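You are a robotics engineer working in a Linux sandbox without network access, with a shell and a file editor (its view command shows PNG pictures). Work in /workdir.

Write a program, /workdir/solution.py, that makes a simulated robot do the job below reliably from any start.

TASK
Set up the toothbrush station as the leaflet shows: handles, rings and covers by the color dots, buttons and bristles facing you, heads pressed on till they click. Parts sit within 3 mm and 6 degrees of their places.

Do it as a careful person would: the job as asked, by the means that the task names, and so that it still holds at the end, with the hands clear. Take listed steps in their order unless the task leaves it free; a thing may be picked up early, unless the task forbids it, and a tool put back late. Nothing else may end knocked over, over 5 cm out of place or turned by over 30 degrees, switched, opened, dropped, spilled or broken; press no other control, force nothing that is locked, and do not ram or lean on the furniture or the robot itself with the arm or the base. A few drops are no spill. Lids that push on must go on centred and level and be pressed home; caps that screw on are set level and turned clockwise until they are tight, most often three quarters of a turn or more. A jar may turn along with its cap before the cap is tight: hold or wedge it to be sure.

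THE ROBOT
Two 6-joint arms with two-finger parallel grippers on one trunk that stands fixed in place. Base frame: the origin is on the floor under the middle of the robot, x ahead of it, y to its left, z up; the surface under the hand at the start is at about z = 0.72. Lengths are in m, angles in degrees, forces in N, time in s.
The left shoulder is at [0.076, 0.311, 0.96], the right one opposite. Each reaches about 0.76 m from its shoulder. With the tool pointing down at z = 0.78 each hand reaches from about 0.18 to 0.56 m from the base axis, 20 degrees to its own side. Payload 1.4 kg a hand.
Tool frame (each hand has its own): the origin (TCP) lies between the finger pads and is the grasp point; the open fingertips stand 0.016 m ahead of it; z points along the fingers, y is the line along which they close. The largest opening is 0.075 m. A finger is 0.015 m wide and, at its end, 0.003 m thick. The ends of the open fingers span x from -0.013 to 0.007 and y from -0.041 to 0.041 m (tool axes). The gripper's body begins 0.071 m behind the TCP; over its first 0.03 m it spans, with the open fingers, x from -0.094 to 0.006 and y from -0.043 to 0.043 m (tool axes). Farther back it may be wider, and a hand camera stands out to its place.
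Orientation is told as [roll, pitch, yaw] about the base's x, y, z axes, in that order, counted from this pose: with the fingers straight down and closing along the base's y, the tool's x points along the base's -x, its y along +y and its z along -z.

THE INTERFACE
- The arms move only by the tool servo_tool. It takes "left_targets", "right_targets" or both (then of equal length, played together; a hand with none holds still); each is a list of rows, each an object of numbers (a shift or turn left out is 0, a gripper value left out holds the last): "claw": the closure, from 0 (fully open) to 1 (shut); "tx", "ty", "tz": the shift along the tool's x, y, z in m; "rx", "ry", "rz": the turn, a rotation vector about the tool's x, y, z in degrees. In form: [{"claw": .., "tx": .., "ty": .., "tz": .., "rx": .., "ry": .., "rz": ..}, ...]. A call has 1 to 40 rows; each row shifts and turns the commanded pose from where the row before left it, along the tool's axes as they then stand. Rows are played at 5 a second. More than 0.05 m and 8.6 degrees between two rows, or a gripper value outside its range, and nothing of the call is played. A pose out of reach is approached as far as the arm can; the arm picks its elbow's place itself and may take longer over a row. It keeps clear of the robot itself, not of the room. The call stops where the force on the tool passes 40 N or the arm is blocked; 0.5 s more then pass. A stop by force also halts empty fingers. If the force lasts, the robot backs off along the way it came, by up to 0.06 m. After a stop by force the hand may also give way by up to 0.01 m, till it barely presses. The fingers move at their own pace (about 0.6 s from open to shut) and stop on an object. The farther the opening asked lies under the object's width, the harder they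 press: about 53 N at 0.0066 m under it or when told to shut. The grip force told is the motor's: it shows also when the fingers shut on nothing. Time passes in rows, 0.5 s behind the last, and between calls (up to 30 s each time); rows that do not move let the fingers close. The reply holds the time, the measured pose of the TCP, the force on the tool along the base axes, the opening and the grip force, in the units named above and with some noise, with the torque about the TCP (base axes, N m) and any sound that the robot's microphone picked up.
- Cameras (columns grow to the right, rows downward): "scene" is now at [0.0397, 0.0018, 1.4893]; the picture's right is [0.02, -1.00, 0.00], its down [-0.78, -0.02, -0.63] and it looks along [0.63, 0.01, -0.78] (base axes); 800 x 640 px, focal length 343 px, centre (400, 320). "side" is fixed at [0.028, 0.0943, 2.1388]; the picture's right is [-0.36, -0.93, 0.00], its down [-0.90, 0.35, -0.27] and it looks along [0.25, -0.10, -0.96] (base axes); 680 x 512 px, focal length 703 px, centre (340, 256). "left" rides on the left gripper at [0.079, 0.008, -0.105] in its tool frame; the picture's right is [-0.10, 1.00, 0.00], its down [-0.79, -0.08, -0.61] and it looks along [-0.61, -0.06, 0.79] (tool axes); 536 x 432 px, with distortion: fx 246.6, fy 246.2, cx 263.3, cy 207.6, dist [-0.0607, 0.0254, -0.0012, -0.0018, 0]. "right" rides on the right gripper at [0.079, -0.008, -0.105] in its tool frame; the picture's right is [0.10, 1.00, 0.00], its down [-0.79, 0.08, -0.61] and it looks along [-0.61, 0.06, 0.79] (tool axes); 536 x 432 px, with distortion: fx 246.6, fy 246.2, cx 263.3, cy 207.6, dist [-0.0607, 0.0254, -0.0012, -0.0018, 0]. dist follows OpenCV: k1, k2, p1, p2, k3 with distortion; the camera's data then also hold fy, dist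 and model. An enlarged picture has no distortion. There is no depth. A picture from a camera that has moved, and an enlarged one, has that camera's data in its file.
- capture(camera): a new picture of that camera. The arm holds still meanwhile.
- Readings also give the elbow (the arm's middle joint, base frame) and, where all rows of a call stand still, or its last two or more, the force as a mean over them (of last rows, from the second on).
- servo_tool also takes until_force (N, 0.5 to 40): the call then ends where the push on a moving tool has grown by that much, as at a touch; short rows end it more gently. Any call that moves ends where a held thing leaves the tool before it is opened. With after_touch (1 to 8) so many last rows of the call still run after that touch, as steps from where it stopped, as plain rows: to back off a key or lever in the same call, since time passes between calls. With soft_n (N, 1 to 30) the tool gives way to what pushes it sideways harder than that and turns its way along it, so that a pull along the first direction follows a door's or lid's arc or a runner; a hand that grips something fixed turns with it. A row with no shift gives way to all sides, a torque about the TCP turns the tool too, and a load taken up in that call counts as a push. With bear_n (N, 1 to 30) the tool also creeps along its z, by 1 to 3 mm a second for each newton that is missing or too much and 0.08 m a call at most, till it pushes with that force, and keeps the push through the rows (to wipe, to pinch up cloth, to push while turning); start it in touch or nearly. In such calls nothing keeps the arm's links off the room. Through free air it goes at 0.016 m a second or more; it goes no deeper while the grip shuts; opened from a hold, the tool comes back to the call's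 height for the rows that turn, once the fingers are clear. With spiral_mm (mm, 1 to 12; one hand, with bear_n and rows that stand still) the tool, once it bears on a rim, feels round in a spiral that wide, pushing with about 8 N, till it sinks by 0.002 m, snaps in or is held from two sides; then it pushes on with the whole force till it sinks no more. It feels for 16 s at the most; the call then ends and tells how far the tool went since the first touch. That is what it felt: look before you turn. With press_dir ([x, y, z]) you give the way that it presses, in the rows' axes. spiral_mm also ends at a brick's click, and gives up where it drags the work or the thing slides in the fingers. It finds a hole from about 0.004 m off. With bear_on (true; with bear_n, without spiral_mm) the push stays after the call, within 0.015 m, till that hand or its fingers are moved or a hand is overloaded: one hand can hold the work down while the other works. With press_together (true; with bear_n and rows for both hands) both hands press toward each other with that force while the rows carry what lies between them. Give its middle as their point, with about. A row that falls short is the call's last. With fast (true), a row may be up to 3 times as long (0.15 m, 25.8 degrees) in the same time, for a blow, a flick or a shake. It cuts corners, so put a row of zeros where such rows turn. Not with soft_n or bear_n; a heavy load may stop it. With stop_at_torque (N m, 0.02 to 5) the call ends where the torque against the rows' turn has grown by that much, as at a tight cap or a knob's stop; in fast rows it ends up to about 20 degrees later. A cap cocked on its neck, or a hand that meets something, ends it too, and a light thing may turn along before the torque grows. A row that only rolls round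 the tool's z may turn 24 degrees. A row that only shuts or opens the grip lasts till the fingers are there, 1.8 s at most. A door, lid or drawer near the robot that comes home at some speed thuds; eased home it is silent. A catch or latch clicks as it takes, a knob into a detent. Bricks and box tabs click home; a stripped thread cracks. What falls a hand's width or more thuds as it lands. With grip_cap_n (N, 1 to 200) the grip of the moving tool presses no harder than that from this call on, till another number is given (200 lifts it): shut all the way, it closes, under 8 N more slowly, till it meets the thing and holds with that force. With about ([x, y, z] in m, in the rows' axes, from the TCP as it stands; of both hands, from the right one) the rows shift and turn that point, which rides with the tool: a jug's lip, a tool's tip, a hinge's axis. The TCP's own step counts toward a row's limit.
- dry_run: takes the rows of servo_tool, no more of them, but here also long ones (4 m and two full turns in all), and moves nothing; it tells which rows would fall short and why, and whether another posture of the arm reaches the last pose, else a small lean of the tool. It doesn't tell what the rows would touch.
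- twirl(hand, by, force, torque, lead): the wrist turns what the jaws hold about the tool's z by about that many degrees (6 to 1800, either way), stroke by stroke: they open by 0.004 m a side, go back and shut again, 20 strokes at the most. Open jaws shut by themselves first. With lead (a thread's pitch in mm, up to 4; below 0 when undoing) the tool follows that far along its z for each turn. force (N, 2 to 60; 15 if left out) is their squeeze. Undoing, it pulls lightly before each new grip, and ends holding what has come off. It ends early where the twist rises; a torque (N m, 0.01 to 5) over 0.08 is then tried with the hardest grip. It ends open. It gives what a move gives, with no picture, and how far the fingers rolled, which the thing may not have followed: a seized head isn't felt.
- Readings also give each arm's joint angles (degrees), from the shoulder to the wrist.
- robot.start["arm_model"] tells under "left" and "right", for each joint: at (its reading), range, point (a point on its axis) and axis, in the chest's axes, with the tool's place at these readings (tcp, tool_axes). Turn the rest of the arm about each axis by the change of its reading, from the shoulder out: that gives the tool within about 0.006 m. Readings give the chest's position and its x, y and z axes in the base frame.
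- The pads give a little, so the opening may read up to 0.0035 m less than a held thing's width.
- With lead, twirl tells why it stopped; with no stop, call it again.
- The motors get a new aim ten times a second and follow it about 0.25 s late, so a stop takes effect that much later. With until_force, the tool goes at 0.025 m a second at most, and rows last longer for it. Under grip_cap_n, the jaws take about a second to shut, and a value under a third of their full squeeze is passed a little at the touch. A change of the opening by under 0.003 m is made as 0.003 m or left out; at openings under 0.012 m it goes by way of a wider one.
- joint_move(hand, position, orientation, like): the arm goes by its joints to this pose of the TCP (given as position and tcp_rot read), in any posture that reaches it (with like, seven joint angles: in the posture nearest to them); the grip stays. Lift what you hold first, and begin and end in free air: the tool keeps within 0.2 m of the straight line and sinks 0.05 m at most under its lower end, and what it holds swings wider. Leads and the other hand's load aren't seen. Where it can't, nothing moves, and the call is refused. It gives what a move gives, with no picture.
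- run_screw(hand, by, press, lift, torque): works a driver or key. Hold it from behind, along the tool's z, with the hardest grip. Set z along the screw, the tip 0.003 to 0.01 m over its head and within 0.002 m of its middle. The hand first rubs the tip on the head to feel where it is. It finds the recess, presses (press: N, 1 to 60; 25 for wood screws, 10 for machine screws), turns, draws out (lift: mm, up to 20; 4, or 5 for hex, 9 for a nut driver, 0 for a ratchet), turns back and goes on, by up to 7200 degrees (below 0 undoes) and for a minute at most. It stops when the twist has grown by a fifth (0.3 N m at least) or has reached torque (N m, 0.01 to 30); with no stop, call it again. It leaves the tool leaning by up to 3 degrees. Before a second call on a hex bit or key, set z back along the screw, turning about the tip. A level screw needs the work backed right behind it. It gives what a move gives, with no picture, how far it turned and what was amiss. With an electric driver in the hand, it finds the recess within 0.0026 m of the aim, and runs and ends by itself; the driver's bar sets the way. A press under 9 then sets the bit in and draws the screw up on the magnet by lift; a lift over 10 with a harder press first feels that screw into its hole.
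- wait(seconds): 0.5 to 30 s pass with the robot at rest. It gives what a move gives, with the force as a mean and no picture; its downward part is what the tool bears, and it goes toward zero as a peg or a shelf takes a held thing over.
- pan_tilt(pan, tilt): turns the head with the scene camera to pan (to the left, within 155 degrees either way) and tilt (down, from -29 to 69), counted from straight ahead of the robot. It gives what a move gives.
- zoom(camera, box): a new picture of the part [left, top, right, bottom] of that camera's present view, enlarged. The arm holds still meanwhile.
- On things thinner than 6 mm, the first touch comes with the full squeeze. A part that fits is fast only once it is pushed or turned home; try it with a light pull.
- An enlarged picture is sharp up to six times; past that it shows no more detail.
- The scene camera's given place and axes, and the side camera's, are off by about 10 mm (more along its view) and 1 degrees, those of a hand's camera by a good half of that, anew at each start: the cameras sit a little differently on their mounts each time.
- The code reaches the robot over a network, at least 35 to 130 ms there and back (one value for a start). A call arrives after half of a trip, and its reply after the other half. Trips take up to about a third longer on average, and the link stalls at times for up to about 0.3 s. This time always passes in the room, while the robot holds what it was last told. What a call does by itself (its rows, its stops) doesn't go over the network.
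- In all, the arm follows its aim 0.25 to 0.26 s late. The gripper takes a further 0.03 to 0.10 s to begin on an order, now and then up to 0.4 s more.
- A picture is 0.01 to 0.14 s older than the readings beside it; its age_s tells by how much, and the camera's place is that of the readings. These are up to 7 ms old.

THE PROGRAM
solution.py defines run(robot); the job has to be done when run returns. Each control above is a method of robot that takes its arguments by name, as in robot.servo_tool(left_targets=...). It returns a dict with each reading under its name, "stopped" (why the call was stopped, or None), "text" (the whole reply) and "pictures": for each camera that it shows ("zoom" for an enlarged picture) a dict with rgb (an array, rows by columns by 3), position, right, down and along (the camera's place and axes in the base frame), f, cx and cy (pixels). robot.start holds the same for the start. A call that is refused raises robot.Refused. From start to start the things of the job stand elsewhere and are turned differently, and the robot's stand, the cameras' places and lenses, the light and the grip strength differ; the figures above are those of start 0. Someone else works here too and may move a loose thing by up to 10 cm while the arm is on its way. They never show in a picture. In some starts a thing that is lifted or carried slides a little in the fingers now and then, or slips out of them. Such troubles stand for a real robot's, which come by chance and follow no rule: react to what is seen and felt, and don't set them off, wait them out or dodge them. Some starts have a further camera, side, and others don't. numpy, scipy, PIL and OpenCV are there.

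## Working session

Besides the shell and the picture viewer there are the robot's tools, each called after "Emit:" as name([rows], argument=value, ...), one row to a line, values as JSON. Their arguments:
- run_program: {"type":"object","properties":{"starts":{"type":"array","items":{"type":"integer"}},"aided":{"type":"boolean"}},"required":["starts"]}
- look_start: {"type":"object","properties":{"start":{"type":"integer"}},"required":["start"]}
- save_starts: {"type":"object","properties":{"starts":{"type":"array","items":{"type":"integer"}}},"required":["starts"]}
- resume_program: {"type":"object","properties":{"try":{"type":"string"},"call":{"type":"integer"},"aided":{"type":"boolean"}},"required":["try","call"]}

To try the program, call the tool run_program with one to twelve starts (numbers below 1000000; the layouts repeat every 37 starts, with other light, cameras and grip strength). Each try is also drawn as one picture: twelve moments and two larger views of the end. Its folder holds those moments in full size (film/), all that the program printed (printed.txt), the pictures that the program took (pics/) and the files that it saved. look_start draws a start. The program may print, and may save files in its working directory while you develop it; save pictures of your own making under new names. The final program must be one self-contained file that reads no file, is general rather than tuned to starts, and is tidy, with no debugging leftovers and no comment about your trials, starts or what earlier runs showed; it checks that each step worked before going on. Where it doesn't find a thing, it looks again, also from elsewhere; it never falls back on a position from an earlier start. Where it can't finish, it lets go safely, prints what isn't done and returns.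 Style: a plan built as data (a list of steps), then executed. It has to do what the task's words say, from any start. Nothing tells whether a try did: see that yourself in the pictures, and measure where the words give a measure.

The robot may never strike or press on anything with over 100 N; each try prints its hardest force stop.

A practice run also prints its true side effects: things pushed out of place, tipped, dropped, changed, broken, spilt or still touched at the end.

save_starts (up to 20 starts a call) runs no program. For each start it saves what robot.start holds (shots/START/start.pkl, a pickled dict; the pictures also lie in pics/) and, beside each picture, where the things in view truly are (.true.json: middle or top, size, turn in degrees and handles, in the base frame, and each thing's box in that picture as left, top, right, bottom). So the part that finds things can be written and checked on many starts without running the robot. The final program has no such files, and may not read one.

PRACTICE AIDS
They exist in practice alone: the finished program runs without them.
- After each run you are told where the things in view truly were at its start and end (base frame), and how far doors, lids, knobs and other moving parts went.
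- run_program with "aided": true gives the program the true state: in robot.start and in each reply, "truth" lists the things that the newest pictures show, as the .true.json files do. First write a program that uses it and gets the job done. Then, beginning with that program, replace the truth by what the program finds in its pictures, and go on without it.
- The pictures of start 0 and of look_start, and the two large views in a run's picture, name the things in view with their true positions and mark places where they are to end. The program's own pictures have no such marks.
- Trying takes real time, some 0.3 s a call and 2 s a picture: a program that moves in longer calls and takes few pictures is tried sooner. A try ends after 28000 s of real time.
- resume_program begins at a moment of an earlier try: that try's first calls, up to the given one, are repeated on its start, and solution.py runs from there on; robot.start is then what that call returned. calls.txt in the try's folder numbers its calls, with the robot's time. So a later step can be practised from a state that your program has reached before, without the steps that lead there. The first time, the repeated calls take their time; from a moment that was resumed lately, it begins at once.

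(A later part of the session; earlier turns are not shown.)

```bash
cd /workdir && cat src/0*.py src/10_geometry.py src/20_pieces.py src/25_solids.py
```

```text
"""Sets up the toothbrush station with two arms and their cameras.

Lengths are in mm, angles in degrees, forces in N.  Poses are 4x4 matrices in the
station's frame: origin in the middle of its top, x away from the robot, z up.
"""
from dataclasses import dataclass
from functools import partial
from itertools import groupby, product

import cv2
import numpy as np
from scipy.optimize import linear_sum_assignment
from scipy.sparse.csgraph import dijkstra
from scipy.spatial import ConvexHull

cv2.setNumThreads(1)


def note(*_, **__): pass


class Trouble(Exception):
    """An action did not work out; its step may be tried again."""


# ---------------------------------------------------------------- rigid motions

X, Y, Z = np.eye(3)


def pose(rotation=np.eye(3), position=(0, 0, 0)):
    rotation, position = np.asarray(rotation), np.asarray(position)
    result = np.zeros(np.broadcast_shapes(rotation.shape[:-2], position.shape[:-1]) + (4, 4))
    result[..., :3, :3] = rotation
    result[..., :3, 3] = position
    result[..., 3, 3] = 1
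    return result


def shift(x=0.0, y=0.0, z=0.0):
    return pose(position=np.stack(np.broadcast_arrays(x, y, z), -1))


def turn(axis, degrees):
    """Rotation about a unit axis; an array of angles gives an array of poses."""
    angle = np.radians(degrees)[..., None, None]
    skew = np.array([[0, -axis[2], axis[1]], [axis[2], 0, -axis[0]], [-axis[1], axis[0], 0]])
    return pose(np.eye(3) + np.sin(angle) * skew + (1 - np.cos(angle)) * (skew @ skew))


def inverse(m):
    back = np.swapaxes(m[..., :3, :3], -1, -2)
    return pose(back, -(back @ m[..., :3, 3:])[..., 0])


def apply(m, points):
    points = np.asarray(points, float)
    if points.ndim == 1:
        return m[..., :3, :3] @ points + m[..., :3, 3]
    return points @ np.swapaxes(m[..., :3, :3], -1, -2) + m[..., None, :3, 3]


def from_twist(twist):
    """Pose of a shift followed by a rotation vector in degrees."""
    return pose(cv2.Rodrigues(np.radians(twist[3:]))[0], twist[:3])


def to_twist(m):
    r = m[:3, :3]
    vector = np.array([r[2, 1] - r[1, 2], r[0, 2] - r[2, 0], r[1, 0] - r[0, 1]]) / 2
    sine, cosine = norm(vector), (np.trace(r) - 1) / 2
    if cosine < -0.9:
        vector = cv2.Rodrigues(r.copy())[0][:, 0]
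    elif sine > 1e-12:
        vector *= np.arctan2(sine, cosine) / sine
    return np.r_[m[:3, 3], np.degrees(vector)]


def norm(v):
    return np.sqrt(np.sum(np.square(v), -1))


def unit(v):
    return v / np.maximum(norm(v), 1e-12)[..., None]


def angle_between(a, b):
    return np.degrees(np.arccos(np.clip(np.sum(unit(a) * unit(b), -1), -1, 1)))


def wrap(degrees, period=360):
    return (degrees + period / 2) % period - period / 2


def between(a, b, share):
    return a @ from_twist(to_twist(inverse(a) @ b) * share)


def swing(source, target):
    """The least rotation that takes one direction to another."""
    return turn(unit(np.cross(source, target)), angle_between(source, target))


# ---------------------------------------------------------------- arm kinematics

SIDES = {"left": 1, "right": -1}
SHOULDER = np.array([60.0, 300.0, 960.0])
SHOULDER_OFFSET, UPPER_ARM, FOREARM, ELBOW_OFFSET, WRIST = 20.0, 264.0, 245.0, 60.0, 74.4
TOOL = np.array([44.0, 0.0, 165.9])
JOINT_RANGE = np.array([[-148, 173], [-88, 118], [2, 175], [-88, 88], [2, 178], [-118, 118]])
FINGERS_DOWN = turn(Y, 180)


def link_poses(side, joints):
    """Poses of the six links and the tool in the robot's base frame."""
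    q = np.moveaxis(np.asarray(joints, float), -1, 0)
    links = [shift(*SHOULDER * (1, side, 1)) @ turn(Z, -side * q[0])]
    for step in (shift(x=SHOULDER_OFFSET) @ turn(Y, q[1]),
                 shift(z=UPPER_ARM) @ turn(Y, q[2]),
                 shift(-ELBOW_OFFSET, 0, FOREARM) @ turn(Y, q[3]),
                 shift(z=WRIST) @ turn(X, -side * (q[4] - 90)),
                 turn(Z, -side * q[5]),
                 shift(*TOOL)):
        links.append(links[-1] @ step)
    return links


def solve_joints(side, tool):
    """Joint angles for tool poses in the base frame; NaN where the arm is too short."""
    wrist = apply(tool, -TOOL) - SHOULDER * (1, side, 1)
    yaw = np.arctan2(wrist[..., 1], wrist[..., 0])
    r = turn(Z, -np.degrees(yaw)) @ tool
    sway = np.arcsin(np.clip(-r[..., 1, 2], -1, 1))
    pitch = np.arctan2(r[..., 0, 2], r[..., 2, 2]) % (2 * np.pi)
    roll = np.arctan2(r[..., 1, 0], r[..., 1, 1])
    out = norm(wrist[..., :2]) - SHOULDER_OFFSET - WRIST * np.sin(pitch)
    up = wrist[..., 2] - WRIST * np.cos(pitch)
    forearm = np.hypot(FOREARM, ELBOW_OFFSET)
    cosine = (out ** 2 + up ** 2 - UPPER_ARM ** 2 - forearm ** 2) / (2 * UPPER_ARM * forearm)
    bend = np.where(abs(cosine) <= 1, np.arccos(np.clip(cosine, -1, 1)), np.nan)
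    lift = np.arctan2(out, up) - np.arctan2(forearm * np.sin(bend), UPPER_ARM + forearm * np.cos(bend))
    elbow = bend + np.arctan2(ELBOW_OFFSET, FOREARM)
    return np.degrees(np.stack([-side * yaw, lift, elbow, pitch - lift - elbow,
                                np.pi / 2 - side * sway, -side * roll], -1))


def joint_margin(joints):
    """Degrees left to the nearest joint limit."""
    margin = np.minimum(joints - JOINT_RANGE[:, 0], JOINT_RANGE[:, 1] - joints).min(-1)
    return np.nan_to_num(margin, nan=-99.0)


def aimed(heading=0.0, pitch=0.0, roll=0.0):
    """Tool orientation: fingers down, then leaned by pitch toward the heading."""
    return turn(Z, heading) @ turn(Y, np.negative(pitch)) @ FINGERS_DOWN @ turn(Z, roll)


# ---------------------------------------------------------------- models for seeing

class Piece:
    """A convex bit of one colour, or a flat mark facing one way.

    Pieces without edges are never fitted; they only hide what lies behind them.
    """

    def __init__(self, colour, points, edges=True, facing=None):
        self.colour, self.edges, self.facing = colour, edges, facing
        self.points = np.asarray(points, float)
        self.planes = np.unique(ConvexHull(self.points).equations.round(4), axis=0)
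        self.centre = (self.points.min(0) + self.points.max(0)) / 2
        self.radius = norm(self.points - self.centre).max()

    def entry(self, eye, rays):
        """Distance along each unit ray at which it enters the piece; inf on a miss."""
        depth = np.full(len(rays), np.inf)
        along = rays @ (self.centre - eye)
        near = np.flatnonzero(norm(self.centre - eye) ** 2 - along ** 2 < self.radius ** 2)
        if len(near):
            slope = rays[near] @ self.planes[:, :3].T + 1e-12
            cut = -(self.planes[:, :3] @ eye + self.planes[:, 3]) / slope
            enter = np.where(slope < 0, cut, 0).max(1)
            leave = np.where(slope > 0, cut, np.inf).min(1)
            depth[near] = np.where((0 < enter) & (enter < leave), enter, np.inf)
        return depth

    def shows(self, eye):
        return self.facing is None or unit(eye - self.centre) @ self.facing > 0.1

    def rim(self, eye):
        """Indices of the corners on the outline as seen from the eye, in order."""
        ahead = -self.planes[np.argmax(self.planes[:, :3] @ eye + self.planes[:, 3]), :3]
        right = unit(np.cross(ahead, np.eye(3)[np.argmin(abs(ahead))]))
        flat = (self.points - eye) @ np.c_[right, np.cross(ahead, right), ahead]
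        flat = flat[:, :2] / np.maximum(flat[:, 2:], 1e-6)
        return cv2.convexHull((flat - flat.mean(0)).astype(np.float32), returnPoints=False)[:, 0]


def circle(radius, z, facets=36):
    angle = np.arange(facets) * 2 * np.pi / facets
    return np.c_[radius * np.cos(angle), radius * np.sin(angle), np.full(facets, z)]


def lathe(colour, *profile, at=np.eye(4), facets=36, edges=True):
    """A round piece from (height, radius) pairs."""
    return Piece(colour, apply(at, np.vstack([circle(r, z, facets) for z, r in profile])), edges)


def mark(colour, outline, at):
    points = np.vstack([outline, outline + 0.05 * Z])
    return Piece(colour, apply(at, points), facing=at[:3, 2])


def disc(colour, radius, at):
    return mark(colour, circle(radius, 0), at)


def corners(xs, ys, zs):
    return np.array([(x, y, z) for x in xs for y in ys for z in zs], float)


def block(colour, xs, ys, zs, edges=True):
    return Piece(colour, corners(xs, ys, zs), edges)


class Frame:
    """A pose relative to a parent, how sure it is, and the pieces and solids that ride on it."""

    def __init__(self, local=np.eye(4), parent=None, pieces=(), solids=()):
        self.local, self.parent = local.copy(), parent
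        self.pieces, self.solids = list(pieces), list(solids)
        self.covariance = np.zeros((6, 6))

    def chain(self):
        return [self] + (self.parent.chain() if self.parent else [])

    def world(self):
        return self.parent.world() @ self.local if self.parent else self.local

    def points(self):
        return apply(self.world(), np.vstack([piece.points for piece in self.pieces]))

    def placed_solids(self):
        return [solid.moved(self.world()) for solid in self.solids]

    def attach(self, parent):
        world = self.world()
        self.parent = parent
        self.local = inverse(parent.world()) @ world if parent else world

    def doubt(self, shifts, turns, axes=None, about=(0, 0, 0)):
        """Add uncertainty, given along world axes (or others) about a point of the frame."""
        axes = np.eye(3) if axes is None else axes[:3, :3]
        back = self.world()[:3, :3].T @ axes
        lever = np.radians(np.cross(about, back.T).T)
        spread = np.block([[back, lever], [np.zeros((3, 3)), back]])
        spread = spread * np.r_[np.broadcast_to(shifts, 3), np.broadcast_to(turns, 3)]
        self.covariance = self.covariance + spread @ spread.T

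    def reset(self, local, shifts, turns, **where):
        self.local, self.covariance = local.copy(), np.zeros((6, 6))
        self.doubt(shifts, turns, **where)


# ---------------------------------------------------------------- models for keeping clear

FAR = 40.0


@dataclass
class Solid:
    """A box with rounded upright edges.  Slack says how much nearer than usual one may come."""

    at: np.ndarray
    half: np.ndarray
    rounding: float = 0.0
    slack: float = 0.0

    def moved(self, by):
        return Solid(by @ self.at, self.half, self.rounding, self.slack)

    def distance(self, points):
        over = abs((points - self.at[:3, 3]) @ self.at[:3, :3]) - self.half
        x, y, z = over[..., 0] + self.rounding, over[..., 1] + self.rounding, over[..., 2]
        flat = np.hypot(np.maximum(x, 0), np.maximum(y, 0)) + np.minimum(np.maximum(x, y), 0) - self.rounding
        return np.hypot(np.maximum(flat, 0), np.maximum(z, 0)) + np.minimum(np.maximum(flat, z), 0)

    def balls(self):
        """Balls (x, y, z, radius) that stand in for the solid when it is carried."""
        radius = self.half.min()
        spans = [np.linspace(radius - half, half - radius, 1 + int(np.ceil(3 * (half - radius) / max(radius, 4))))
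                 for half in self.half]
        core = corners(*spans)
        rim = circle(1, 0, 12)[:, :2] * self.half[:2] if self.rounding else corners((-1, 1), (-1, 0, 1), (0,))[:, :2] * self.half[:2]
        ends = np.vstack([np.c_[rim, np.full(len(rim), z)] for z in (-self.half[2], self.half[2])])
        return np.c_[apply(self.at, np.vstack([core, ends])), np.r_[np.full(len(core), radius), np.zeros(len(ends))]]


def box(xs, ys, zs, rounding=0.0, slack=0.0):
    spans = np.array([xs, ys, zs], float)
    return Solid(pose(position=spans.mean(1)), abs(spans[:, 1] - spans[:, 0]) / 2, rounding, slack)


def rod(radius, low, high, slack=0.0):
    return box((-radius, radius), (-radius, radius), (low, high), radius, slack)


def ball_row(start, end, radius, gap=None):
    count = 1 + int(np.ceil(norm(np.subtract(end, start)) / (gap or radius)))
    return np.c_[np.linspace(start, end, count), np.full(count, radius)]


def in_bunches(balls, size=8):
    """Balls grouped with their neighbours, so that most can be ruled out at once."""
    if len(balls) <= size:
        return np.resize(balls, (1, size, 4))
    ordered = balls[np.argsort(balls[:, np.argmax(np.ptp(balls[:, :3], axis=0))])]
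    half = size * max(1, round(len(balls) / size / 2))
    return np.vstack([in_bunches(ordered[:half], size), in_bunches(ordered[half:], size)])


def clearance(placed, solids):
    """Least gap, up to FAR, between the solids and bunches of balls, for each of their poses.

    placed lists pairs of poses (n, 4, 4) and the bunches (m, k, 4) that ride on them.
    """
    gap = np.full(len(placed[0][0]), FAR)
    for poses, bunches in placed:
        middles = bunches[..., :3].mean(1)
        bounds = (norm(bunches[..., :3] - middles[:, None]) + bunches[..., 3]).max(1)
        middle = middles.mean(0)
        bound = (norm(middles - middle) + bounds).max()
        centres, middles = apply(poses, middle), apply(poses, middles)
        for solid in solids:
            near = np.flatnonzero(solid.distance(centres) - bound + solid.slack < gap)
            if len(near):
                row, bunch = np.nonzero(solid.distance(middles[near]) - bounds + solid.slack < gap[near, None])
                points = apply(poses[near[row]], bunches[bunch, :, :3])
                np.minimum.at(gap, near[row], (solid.distance(points) - bunches[bunch, :, 3]).min(1) + solid.slack)
    return gap

cat: 'src/0*.py': No such file or directory
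```

```bash
cd /workdir && cat src/30_shapes.py src/32_kinds.py src/35_colour.py
```

```text
MAT_Z, TABLE_Z, HOLE_DEPTH = -30.0, -42.0, 22.0
BRUSH_ROW, DOT_ROW, FRONT_ROW = 30.0, 7.0, -36.0
BRUSH_PLACES = (93.0, 31.0, -31.0, -93.0)
FRONT_PLACES = {"tube": 95.0, "floss": 30.0, "timer": -34.0, "cup": -93.0}
FACING_ROBOT = turn(Y, -90)


def station_pieces():
    pieces = [block("white", (-65, 65), (-130, 130), (-0.1, 0)),
              block("hole", (-64, 64), (-129, 129), (MAT_Z, -1), edges=False)]
    for y in BRUSH_PLACES:
        pieces += [disc("hole", 13.5, shift(BRUSH_ROW, y)), disc("dot", 6, shift(DOT_ROW, y))]
    for kind, radius in (("tube", 14.5), ("timer", 10.5), ("cup", 17.5)):
        pieces.append(disc("hole", radius, shift(FRONT_ROW, FRONT_PLACES[kind])))
    slot = corners((-8.75, 8.75), (-20.75, 20.75), (0,))
    return pieces + [mark("hole", slot, shift(FRONT_ROW, FRONT_PLACES["floss"]))]


def handle_pieces(colour):
    return [lathe(colour, (0, 11.9), (1.1, 13), (2, 13)),
            lathe("white", (2, 13), (26, 13)),
            lathe(colour, (26, 13), (98.5, 13), (120.7, 10.6), (122, 9.8)),
            lathe("white", (122, 4.2), (128, 4.2), (128.5, 3.7), facets=24),
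            lathe("steel", (128.5, 2), (145.5, 2), (146.8, 0.8), facets=16),
            disc("white", 5, shift(-13.55, 0, 84) @ FACING_ROBOT),
            disc("white", 3, shift(-13.55, 0, 68) @ FACING_ROBOT)]


def ring_pieces(colour):
    return [lathe(colour, (0, 9.6), (0.4, 10), (5.6, 10), (6, 9.6)),
            disc("hole", 5.3, shift(z=6)), disc("hole", 5.3, turn(X, 180))]


def rounded_block(xs, ys, zs, radius):
    inner = corners(*[(low + radius, high - radius) for low, high in (xs, ys, zs)])
    outward = unit(corners((-1, 0, 1), (-1, 0, 1), (-1, 0, 1)))
    points = (inner[:, None] + radius * outward).reshape(-1, 3)
    return points[ConvexHull(points).vertices]


def head_pieces(_):
    return [lathe("white", (0, 6.6), (0.7, 7.25), (12.2, 7.25), (20, 6)),
            lathe("white", (20, 6), (47, 3.55)),
            Piece("white", rounded_block((-1, 4.65), (-5.55, 5.55), (44, 66), 2.2)),
            block("bristle", (-7.8, -1), (-3.9, 3.9), (48.2, 63.9))]


def cover_pieces(colour):
    return [lathe(colour, (0, 12.5), (28, 12.5), (31, 10.5)), disc("hole", 9.9, turn(X, 180))]


def tube_pieces(_):
    waist, crimp = circle(1, 62) * (8.4, 17, 1), corners((-0.4, 0.4), (-20.6, 20.6), (99.5,))
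    return [lathe("orange", (0, 13.2), (0.8, 14), (24, 14)),
            Piece("white", np.vstack([circle(13.5, 24), waist])), Piece("white", np.vstack([waist, crimp]))]


def floss_pieces(_):
    return [Piece("purple", np.vstack([corners((-7.85, 7.85), (-19.7, 19.7), (0, 45)),
                                       corners((-7.6, 7.6), (-16.4, 16.4), (49.8,))]))]


def timer_pieces(_):
    return [lathe("red", (0, 9.1), (0.9, 10), (8, 10)), lathe("red", (62, 10), (69.1, 10), (70, 9.1)),
            lathe("sand", (8, 6), (24, 6), (35, 0.8), facets=16)]


def cup_pieces(_):
    return [lathe("teal", (0, 16.5), (0.5, 17), (24, 17)), lathe("teal", (24, 17), (48, 20.1)),
            disc("hole", 18.55, shift(z=48))]


# Cross-sections of a finger: z, front x, back x, inner y and outer y, counted from the pad.
FINGER = np.array([[15.6, 5, -5, 0, 2.2], [15.2, 6.1, -7.7, 0, 2.76], [-10.5, 5.8, -27.4, 0.47, 7.57],
                   [-30, 6.3, -46.7, 2.1, 14.9], [-45, 6.4, -67, 2.8, 21], [-54, 6.4, -94, 3, 24],
                   [-70, 6.4, -94, 3, 24]])
WIDEST = 75.0


def finger_pieces(side):
    cuts = [corners((front, back), (side * inner, side * outer), (z,)) for z, front, back, inner, outer in FINGER]
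    return [Piece("dark", np.vstack(cuts[:3])), Piece("dark", np.vstack(cuts[2:4])),
            Piece("dark", np.vstack(cuts[3:5]), edges=False), Piece("dark", np.vstack(cuts[4:]), edges=False)]


def finger_balls(side):
    rows, z = [], 14.7
    while z > -68:
        front, back, inner, outer = (np.interp(-z, -FINGER[:, 0], column) for column in FINGER[:, 1:].T)
        radius, y = (outer - inner) / 2, side * (outer + inner) / 2
        rows.append(ball_row((front - radius, y, z), (back + radius, y, z), radius * 1.1, max(4, radius * 1.1)))
        z -= max(3.5, radius * 1.1)
    return np.vstack(rows)


def link_pieces():
    """Rough hulls of the links and the gripper's body, which hide things from the cameras."""
    def hull(*spans):
        return block("dark", *spans, edges=False)
    return [[], [hull((-42, 42), (-48, 48), (-40, 305))], [hull((-102, 30), (-42, 42), (-30, 280))],
            [hull((-48, 48), (-42, 42), (-36, 110))], [hull((-48, 48), (-36, 36), (-36, 50))], [],
            [hull((-95, 7), (-46, 46), (-100, -62)), hull((-95, -12), (-32, 32), (-170, -100)),
             hull((-14, 72), (-12, 12), (-130, -116)), hull((72, 106), (-22, 22), (-135, -108))]]


def link_balls(side):
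    """Balls around the forearm, the wrist, and the gripper's body with its camera, by link."""
    body = [ball_row((x, -35, -79.5), (x, 35, -79.5), 10.5, 12) for x in np.linspace(-86, -2, 8)]
    body += [ball_row((-44, 0, -108), (-44, 0, -165), 31, 15), ball_row((-77, -7, -101), (-77, 7, -101), 18),
             ball_row((-14, 5 * side, -122), (72, 5 * side, -122), 7), [[86, 7 * side, -116, 19]]]
    return {2: ball_row((-60, 0, 40), (-60, 0, 245), 44), 3: ball_row((0, 0, 0), (0, 0, 74), 50),
            6: np.vstack(body)}


# ---------------------------------------------------------------- the parts

@dataclass(frozen=True)
class Kind:
    """What is known of a kind of part.  Its origin is the middle of its lower end."""

    pieces: object
    solids: tuple
    period: float                       # turn about its axis that changes nothing; 0 if round
    holds: tuple                        # heights at which the pads take it, best first
    squeeze: float
    seat: float = -HOLE_DEPTH           # height of its origin over the station's top or a handle's foot
    gate: float = HOLE_DEPTH            # how far over its seat it has to be lined up
    play: float = 0.6                   # how well it has to be lined up there
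    flats: float = 15.0                 # angle between the directions that the fingers may close along
    bites: tuple = (10, 7, 5)           # how far the fingertips may reach past the hold
    pitch: float = 25.0                 # best lean of the fingers from its axis
    weight: float = 0.1
    peg: float = 0.0                    # how high it is laid out over the mat
    rests: tuple = ("upright", "lying", "leaning", "upside down")

    @property
    def height(self):
        return max(solid.at[2, 3] + solid.half[2] for solid in self.solids)


SHOULDER_TOP, COLLAR_TOP, SHAFT_TOP = 122.0, 128.5, 146.8
BUTTONS = (58, 95)
KINDS = {
    "handle": Kind(handle_pieces, (rod(13, 0, SHOULDER_TOP), rod(4.5, SHOULDER_TOP, SHAFT_TOP)), 360,
                   (68, 76, 60, 52, 44, 108), 40, pitch=55, weight=0.8),
    "tube": Kind(tube_pieces, (rod(14, 0, 40), box((-11, 11), (-18, 18), (40, 66), 8), box((-7, 7), (-20.6, 20.6), (66, 99.5))),
                 180, (48, 56), 14, flats=90, pitch=35, weight=0.3),
    "cup": Kind(cup_pieces, (rod(20.1, 0, 48),), 0, (41,), 10, play=0.5),
    "floss": Kind(floss_pieces, (box((-7.9, 7.9), (-19.7, 19.7), (0, 49.8)),), 180, (41,), 20, play=0.45, flats=90),
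    "timer": Kind(timer_pieces, (rod(10, 0, 70),), 0, (66, 56), 18),
    "cover": Kind(cover_pieces, (rod(12.5, 0, 31),), 0, (19,), 14, COLLAR_TOP + 38, 28, play=0.8),
    "head": Kind(head_pieces, (rod(8, 0, 66),), 360, (18,), 45, COLLAR_TOP, SHAFT_TOP - COLLAR_TOP, pitch=5),
    "ring": Kind(ring_pieces, (rod(10, 0, 6),), 0, (3.5,), 14, SHOULDER_TOP, COLLAR_TOP - SHOULDER_TOP,
                 bites=(3.5, 2), pitch=20, peg=8, rests=("upright", "leaning")),
}


class Part(Frame):
    """One thing to set up.  Its state is "unseen", "loose", "held" or "placed"."""

    def __init__(self, sort, colour=None):
        self.sort, self.colour, self.kind = sort, colour, KINDS[sort]
        super().__init__(pieces=self.kind.pieces(colour), solids=self.kind.solids)
        self.state, self.touched = "unseen", False

    def __str__(self):
        return f"the {self.colour} {self.sort}" if self.colour else f"the {self.sort}"

    def middle(self):
        return apply(self.world(), Z * self.kind.height / 2)

    def lose(self):
        self.attach(None)
        self.state = "unseen"

    def movable(self):
        """Whether it may be set aside: what still waits on its peg or rails had better stay there."""
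        return self.state == "loose" and (self.touched or self.sort not in ("handle", "ring", "head"))


# ---------------------------------------------------------------- colours

# Hue, its half width, and the ranges of saturation and brightness under neutral light.
PALETTE = {
    "blue": (212, 13, 0.37, 2, 25, 999), "green": (128, 24, 0.27, 2, 25, 999),
    "pink": (341, 16, 0.22, 0.55, 25, 999), "yellow": (50, 9, 0.52, 2, 25, 999),
    "purple": (264, 24, 0.20, 2, 25, 999), "red": (5, 10, 0.51, 2, 25, 999),
    "teal": (173, 13, 0.37, 2, 20, 999), "orange": (25, 10, 0.53, 2, 25, 999),
    "white": (0, 999, -1, 0.155, 68, 999), "steel": (0, 999, -1, 0.17, 35, 999),
    "bristle": (204, 17, 0.04, 0.58, 40, 999), "sand": (43, 10, 0.33, 0.54, 40, 999),
    "dark": (0, 999, -1, 0.24, -99, 92), "hole": (0, 999, -1, 2, -99, 135),
    "dot": (0, 999, 0.2, 2, 40, 999), "mat": (172, 24, 0.11, 0.33, 25, 175),
    "wood": (36, 11, 0.18, 0.47, 60, 999), "paper": (0, 999, -1, 0.2, 100, 999),
}
COLOURS = list(PALETTE)
BRUSH_COLOURS = COLOURS[:4]
COLOUR_TABLE = np.array(list(PALETTE.values()), np.float32)
MAT_TINT = np.array([0.87, 1.08, 1.05])


def balanced(image, gains):
    """The image under channel gains, such that what was overexposed stays so."""
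    return np.minimum(image * (gains / gains.min()), 255)


def membership(colours, kinds, shade=0.0):
    """How well RGB values (rows, columns, 3) fit the palette entries of their rows or cells.

    Glare shifts the hue of colours, and light from the wooden table warms neutral ones.
    In full shade, they may be as dark as they like.
    """
    hue, saturation, value = np.moveaxis(cv2.cvtColor(np.maximum(colours, 1), cv2.COLOR_RGB2HSV), -1, 0)
    middle, width, pale, vivid, dim, bright = np.moveaxis(COLOUR_TABLE[kinds], -1, 0)
    glare = np.clip((value - 246) / 8, 0, 1)
    warmth = (width > 180) * np.clip(2 - abs(wrap(hue - 32)) / 20, 0, 1)
    saturation = saturation * (1 - 0.45 * warmth) * value / (value + 12 * shade)
    dim = dim - shade * (dim + 15).clip(0)
    margins = [(width + 15 * glare - abs(wrap(hue - middle))) / 7, (saturation - pale + 0.08 * glare) / 0.08,
               (vivid - saturation) / 0.08, (value - dim) / 30, (bright - value) / 40]
    return np.clip(0.5 + np.min(margins, 0), 0, 1)
```

```bash
cd /workdir && cat src/40_fitting.py src/45_seeking.py src/55_routes.py
```

```text
# ---------------------------------------------------------------- fitting outlines

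class View:
    """An undistorted picture and the frame of the camera that took it."""

    def __init__(self, image, focal, centre, frame):
        self.image, self.focal, self.centre, self.frame = image, focal, np.asarray(centre), frame
        self.size = np.array(image.shape[1::-1])

    def local(self, points):
        return apply(inverse(self.frame.world()), points)

    def pixels(self, local):
        return self.focal * local[..., :2] / np.maximum(local[..., 2:], 1e-3) + self.centre

    def project(self, points):
        return self.pixels(self.local(points))

    def rays(self, pixels):
        flat = (np.asarray(pixels, float) - self.centre) / self.focal
        return unit(np.concatenate([flat, np.ones_like(flat[..., :1])], -1)) @ self.frame.world()[:3, :3].T

    def on_level(self, pixels, z):
        eye, rays = self.frame.world()[:3, 3], self.rays(pixels)
        return eye + rays * (z - eye[2]) / rays[..., 2:]

    def contains(self, pixels, border=0):
        return ((pixels >= border) & (pixels <= self.size - 1 - border)).all(-1)

    def sample(self, pixels):
        return cv2.remap(self.image, pixels.astype(np.float32), None, cv2.INTER_CUBIC,
                         borderMode=cv2.BORDER_REPLICATE)

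    def shade(self, local):
        """How deep points lie in the shadow between the fingers, if this is a hand's view."""
        away = norm(apply(self.frame.local, local) - (-15, 0, -40))
        return np.clip((70 - away) / 35, 0, 1) * (self.frame.parent is not None)


def first_hits(view, pixels, bodies):
    """Distance to, and colour of, the nearest modelled surface behind each pixel."""
    depth, colour = np.full(len(pixels), np.inf), np.full(len(pixels), -1)
    eye, rays = view.frame.world()[:3, 3], view.rays(pixels)
    for body in bodies:
        world = body.world()
        own_eye, own_rays = apply(inverse(world), eye), rays @ world[:3, :3]
        for piece in body.pieces:
            if piece.shows(own_eye):
                entry = piece.entry(own_eye, own_rays)
                colour[entry < depth] = COLOURS.index(piece.colour)
                depth = np.minimum(depth, entry)
    return depth, colour


class Outline:
    """Points on the visible outline of a body in a view, and the edges found near them."""

    SPACING = 5.0
    STEP_ASIDE = 0.7

    def __init__(self, view, body, bodies):
        self.view, self.body = view, body
        to_view = inverse(view.frame.world()) @ body.world()
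        eye = inverse(to_view)[:3, 3]
        found = [self.along(piece, eye) for piece in body.pieces if piece.edges and piece.shows(eye)]
        points, outward, inside, spacing = (np.concatenate(column) for column in zip(*found))
        local = apply(to_view, points)
        pixels = view.pixels(local)
        keep = np.flatnonzero((local[:, 2] > 15) & view.contains(pixels, 4))
        normals = unit((outward[keep] @ to_view[:3, :3].T)[:, :2])
        aside = normals * (self.STEP_ASIDE * view.focal / local[keep, 2:])
        depth, colour = first_hits(view, np.vstack([pixels[keep] - aside, pixels[keep] + aside]), bodies)
        depth, colour, distance = depth.reshape(2, -1), colour.reshape(2, -1), norm(local[keep])
        seen = (colour[0] == inside[keep]) & (colour[1] != inside[keep])
        seen &= (depth[0] > distance - 14) & (depth[1] > distance - 4)
        keep = keep[seen]
        self.points, self.pixels, self.normals = points[keep], pixels[keep], normals[seen]
        self.inside, self.spacing = inside[keep], spacing[keep]
        self.scale, self.shade = view.focal / local[keep, 2], view.shade(local[keep])

    def along(self, piece, eye):
        start = piece.points[piece.rim(eye)]
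        end = np.roll(start, -1, 0)
        a, b = unit(start - eye), unit(end - eye)
        arc = np.r_[0, np.cumsum(norm(b - a))]
        distance = norm(piece.centre - eye)
        step = max(self.SPACING / self.view.focal, 0.6 / distance, arc[-1] / 160)
        count = int(arc[-1] / step) + 4
        at = np.interp((np.arange(count) + 0.5) * arc[-1] / count, arc, np.arange(len(arc)))
        side, share = at.astype(int), (at % 1)[:, None]
        outward = unit(np.cross(a, b))[side]
        outward *= -np.sign(outward @ (piece.points.mean(0) - eye))[:, None]
        return (start[side] + share * (end - start)[side], outward,
                np.full(count, COLOURS.index(piece.colour)), np.full(count, arc[-1] / count * distance))

    def search(self, reach):
        """Rate every place within reach (mm) across the outline as the body's edge."""
        self.reach = max(2.5, reach * np.median(self.scale))
        step = max(0.5, self.reach / 14)
        lag = max(1, round(0.9 / step))
        gap = max(lag, round(2.0 / step))
        count = int(self.reach / step) + 1
        across = np.arange(-count - gap, count + gap + 1) * step
        line = self.pixels[:, None] + across[:, None] * self.normals[:, None]
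        tangent = (self.normals[:, ::-1] * (0.8, -0.8))[:, None]
        profile = (self.view.sample(line + tangent) + self.view.sample(line - tangent)) / 2
        middle = np.arange(gap, len(across) - gap)
        change = profile[:, middle + lag] - profile[:, middle - lag]
        contrast = norm(change)
        member = membership(profile, self.inside[:, None], self.shade[:, None])
        fitting = (0.1 + member[:, middle - gap]) * (1.1 - 0.7 * member[:, middle + gap]) / 1.21
        before, peak, after = contrast[:, :-2], contrast[:, 1:-1], contrast[:, 2:]
        is_peak = (peak >= before) & (peak > after) & self.view.contains(line[:, middle[1:-1]], 2)
        nudge = 0.5 * (before - after) / np.minimum(before - 2 * peak + after, -1e-6)
        self.offsets = across[middle[1:-1]] + step * nudge * is_peak
        self.rating = is_peak * fitting[:, 1:-1] * peak ** 2 / (peak ** 2 + 18.0 ** 2) * (peak / 60) ** 0.2
        self.polarity = np.tanh(change[:, 1:-1].sum(-1) / (peak + 1))

    def best_shift(self):
        """How far across itself the outline moves under the best shift in the picture."""
        steps = np.linspace(-self.reach, self.reach, 29)
        near = np.exp(-0.5 * ((self.offsets[:, None] - steps[:, None]) / (self.reach / 12)) ** 2)
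        rated = (near * self.rating[:, None]).max(-1)
        shifts = np.stack(np.meshgrid(steps, steps), -1).reshape(-1, 2)
        shifts = shifts[norm(shifts) <= self.reach]
        moved = shifts @ self.normals.T
        index = np.rint((moved + self.reach) / (steps[1] - steps[0])).astype(int)
        total = rated[np.arange(len(rated)), index].sum(1) * (1 - 0.15 * norm(shifts) / self.reach)
        return moved[np.argmax(total)]

    def linearise(self, free):
        """How far the outline has moved across itself, and its derivatives by the frames."""
        world = apply(self.body.world(), self.points)
        local = self.view.local(world)
        moved = np.sum((self.view.pixels(local) - self.pixels) * self.normals, 1)
        slope = np.c_[self.normals, -np.sum(self.normals * local[:, :2], 1) / local[:, 2]]
        slope = (slope * self.view.focal / local[:, 2:]) @ self.view.frame.world()[:3, :3].T
        jacobian = np.zeros((len(world), 6 * len(free) + 1))
        for index, frame in enumerate(free):
            sign = (frame in self.body.chain()) - (frame in self.view.frame.chain())
            if sign:
                at = frame.world()
                own = sign * slope @ at[:3, :3]
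                lever = np.radians(np.cross(apply(inverse(at), world), own))
                jacobian[:, 6 * index:6 * index + 6] = np.c_[own, lever]
        return moved, jacobian

    def choose(self, expected, width):
        """The likeliest edge near the expected offsets: its offset, rating and polarity."""
        score = self.rating * np.exp(-0.5 * ((self.offsets - expected[:, None]) / width) ** 2)
        pick = np.arange(len(score)), score.argmax(1)
        return self.offsets[pick], self.rating[pick], self.polarity[pick]

    def noise(self):
        return np.hypot(0.3, 0.1 * self.scale)


def fit(views, targets, free, bodies, reach=4.0):
    """Move the free frames, as far as their doubt allows, till the targets' outlines lie on edges.

    Returns for each target the share of its visible outline that does, and that outline's length.
    """
    start = [frame.local.copy() for frame in free]
    prior = np.zeros((6 * len(free) + 1,) * 2)
    prior[-1, -1] = 1 / 0.3 ** 2
    for index, frame in enumerate(free):
        part = slice(6 * index, 6 * index + 6)
        prior[part, part] = np.linalg.inv(frame.covariance + 1e-6 * np.eye(6))
    state, information, first = np.zeros(len(prior)), prior, True
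    while True:
        outlines = [Outline(view, body, bodies) for view in views for body in targets]
        outlines = [outline for outline in outlines if len(outline.points) >= 4]
        for outline in outlines:
            outline.search(reach)
        for narrowing in (0.35, 0.25, 0.18, 0.14):
            information, pull = prior.copy(), -prior @ state
            for outline in outlines:
                moved, jacobian = outline.linearise(free)
                expected = outline.best_shift() if first and reach > 2 else moved
                width = np.maximum(outline.reach * narrowing, 2 * outline.noise())
                offset, rating, polarity = outline.choose(expected, width[:, None])
                jacobian[:, -1] = polarity
                weight = rating / (1 + (2 * (offset - expected) / width) ** 2) ** 2
                weight *= np.minimum(1, outline.spacing / 4) / outline.noise() ** 2
                information += jacobian.T @ (jacobian * weight[:, None])
                pull += jacobian.T @ (weight * (offset - moved - polarity * state[-1]))
            state += np.linalg.solve(information, pull)
            for index, frame in enumerate(free):
                frame.local = start[index] @ from_twist(state[6 * index:6 * index + 6])
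            first = False
        if reach <= 1.0:
            break
        reach = max(1.0, reach / 2.5)
    covariance = np.linalg.inv(information)
    for index, frame in enumerate(free):
        frame.covariance = covariance[6 * index:6 * index + 6, 6 * index:6 * index + 6]
    return {body: support([outline for outline in outlines if outline.body is body]) for body in targets}


def support(outlines, tolerance=0.35):
    """The share of the outlines that lies within the tolerance (mm) of an edge, and their length."""
    good, length = 0.0, 1e-6
    for outline in outlines:
        moved, _ = outline.linearise([])
        slack = np.maximum(1.0, tolerance * outline.scale)
        offset, rating, _ = outline.choose(moved, slack[:, None])
        good += outline.spacing @ ((abs(offset - moved) < slack) * np.minimum(1, rating / 0.3))
        length += outline.spacing.sum()
    return good / length, length


# ---------------------------------------------------------------- seeking by colour

class Evidence:
    """A coarse copy of a view; it tells where a colour shows that the known bodies don't explain."""

    def __init__(self, view, bodies):
        image = cv2.resize(view.image, None, fx=0.5, fy=0.5, interpolation=cv2.INTER_AREA)
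        self.view = View(image, view.focal / 2, (view.centre - 0.5) / 2, view.frame)
        self.depth, self.known = np.full(image.shape[:2], np.inf), np.full(image.shape[:2], -1)
        self.fits, self.explained = {}, np.zeros(image.shape[:2], np.float32)
        for body in bodies:
            self.include(body)

    def render(self, body):
        """The window of the picture around a body, and the body's depth and colour in it."""
        pixels = self.view.project(body.points())
        left, top = np.clip(pixels.min(0), 0, self.view.size - 1).astype(int)
        right, bottom = np.clip(pixels.max(0) + 2, 1, self.view.size).astype(int)
        grid = np.stack(np.meshgrid(np.arange(left, right), np.arange(top, bottom)), -1)
        depth, colour = first_hits(self.view, grid.reshape(-1, 2), [body])
        return np.s_[top:bottom, left:right], depth.reshape(grid.shape[:2]), colour.reshape(grid.shape[:2])

    def include(self, body):
        window, depth, colour = self.render(body)
        nearer = depth < self.depth[window]
        self.depth[window][nearer], self.known[window][nearer] = depth[nearer], colour[nearer]
        self.explained[window][nearer] = membership(self.view.image[window], colour)[nearer]

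    def surplus(self, colour):
        """From 1 where the colour shows unexplained to -1 where what is known shows instead."""
        if colour not in self.fits:
            self.fits[colour] = membership(self.view.image, colour)
        fits = self.fits[colour]
        return fits - np.maximum(self.explained, 0.3 * (1 - fits))

    def match(self, body, reach=0):
        """The body's best shift in the picture, within reach (mm).

        Returns that shift, the area that then speaks for the body, and the area of it in view.
        """
        (rows, columns), depth, colour = self.render(body)
        shown = depth < self.depth[rows, columns] + 10
        if not shown.any():
            return np.zeros(2), 0.0, 0.0
        cell = np.median(depth[shown]) / self.view.focal
        margin = int(reach / cell)
        region = np.s_[rows.start:rows.stop + 2 * margin, columns.start:columns.stop + 2 * margin]
        scores = sum(cv2.matchTemplate(np.pad(self.surplus(index), margin)[region],
                                       (shown & (colour == index)).astype(np.float32), cv2.TM_CCORR)
                     for index in np.unique(colour[shown]))
        _, score, _, best = cv2.minMaxLoc(scores)
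        return np.subtract(best, margin), score * cell ** 2, shown.sum() * cell ** 2

    def seeds(self, part, count):
        """Pixels around which the part's colours show on the mat, the table or the station."""
        ground = np.isin(self.known, [COLOURS.index(name) for name in ("mat", "wood", "white", "dot")])
        own = {COLOURS.index(piece.colour) for piece in part.pieces if piece.colour not in ("hole", "steel")}
        shows = ground * np.max([self.surplus(colour) for colour in own], 0).clip(0)
        if not ground.any():
            return []
        cell = np.median(self.depth[ground]) / self.view.focal
        size = max(part.kind.height, 20) / cell
        seeds = []
        while len(seeds) < count:
            _, peak, _, seed = cv2.minMaxLoc(cv2.GaussianBlur(shows, (0, 0), size / 5))
            if peak * 2 * np.pi * (size * cell / 5) ** 2 < 25:
                break
            seeds.append(seed)
            cv2.circle(shows, seed, int(0.75 * size), 0, -1)
        return np.array(seeds, float)


# ---------------------------------------------------------------- routes

def joint_line(start, end, step=6.0):
    return np.linspace(start, end, 2 + int(span(start, end) / step))


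def tool_line(arm, start, end, step=3.0):
    """Postures that carry the tool straight from one pose to another."""
    twist = to_twist(inverse(start) @ end)
    count = 2 + int((norm(twist[:3]) + 2 * norm(twist[3:])) / step)
    return arm.joints_for(np.array([start @ from_twist(twist * share) for share in np.linspace(0, 1, count)]))


def paced(path, gaps, top_speed=45.0):
    """One posture a row along a finely divided path: slow near things and at the ends."""
    steps = span(path[1:], path[:-1]) + 1e-9
    gone = np.r_[0, np.cumsum(steps)]
    speed = np.clip(4 + 1.2 * gaps, 5, top_speed)
    speed[[0, -1]] = np.minimum(speed[[0, -1]], (8, 4))
    speed = np.sqrt((speed[:, None] ** 2 + 16 * abs(gone[:, None] - gone)).min(0))
    rows = np.r_[0, np.cumsum(steps * 2 / (speed[1:] + speed[:-1]))]
    at = np.linspace(0, rows[-1], int(rows[-1]) + 2)[1:]
    return np.array([np.interp(at, rows, column) for column in path.T]).T


def find_route(arm, goal, gaps, wanted, random):
    """A finely divided path to a posture that keeps the wanted gap, or None.

    gaps rates postures.  Near its ends the path may be as tight as they are.
    """
    ends = np.array([arm.joints, goal])
    end_gaps, end_tools = gaps(ends), arm.tool_at(ends)

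    def is_clear(postures):
        away = span(postures[:, None], ends)
        needed = np.minimum(wanted, (end_gaps - 1.5 + 0.15 * np.maximum(away - 10, 0)).min(1))
        return gaps(postures) >= needed

    lifts = shift(z=np.array([30, 70, 120, 190]))[:, None]
    backs = shift(z=np.array([-40, -100]))[:, None]
    aside = np.concatenate([lifts @ end_tools, end_tools @ backs, lifts[1] @ end_tools @ backs]).reshape(-1, 4, 4)
    middles = ends[0] + random.uniform(-0.1, 1.1, (160, 6)) * (ends[1] - ends[0])
    middles += random.normal(0, (12, 14, 14, 18, 18, 18), middles.shape) * random.uniform(0, 1.6, (160, 1))
    raised = shift(z=random.uniform(0, 200, 160)) @ arm.tool_at(middles)
    nodes = arm.joints_for(np.concatenate([aside, raised]))
    nodes = nodes[joint_margin(nodes) > 3]
    nodes = np.vstack([ends, nodes[is_clear(nodes)]])
    costs = span(nodes[:, None], nodes) + 40
    lines = {}
    for _ in range(250):
        distances, previous = dijkstra(costs, indices=1, return_predecessors=True)
        if not np.isfinite(distances[0]):
            return None
        hops, node = [], 0
        while node != 1:
            hops.append((node, previous[node]))
            node = previous[node]
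        for a, b in hops:
            if (a, b) not in lines:
                line = joint_line(nodes[a], nodes[b])
                if not is_clear(line).all():
                    costs[a, b] = costs[b, a] = np.inf
                    break
                lines[a, b] = line
        else:
            return np.vstack([lines[hop] for hop in hops])
    return None
```

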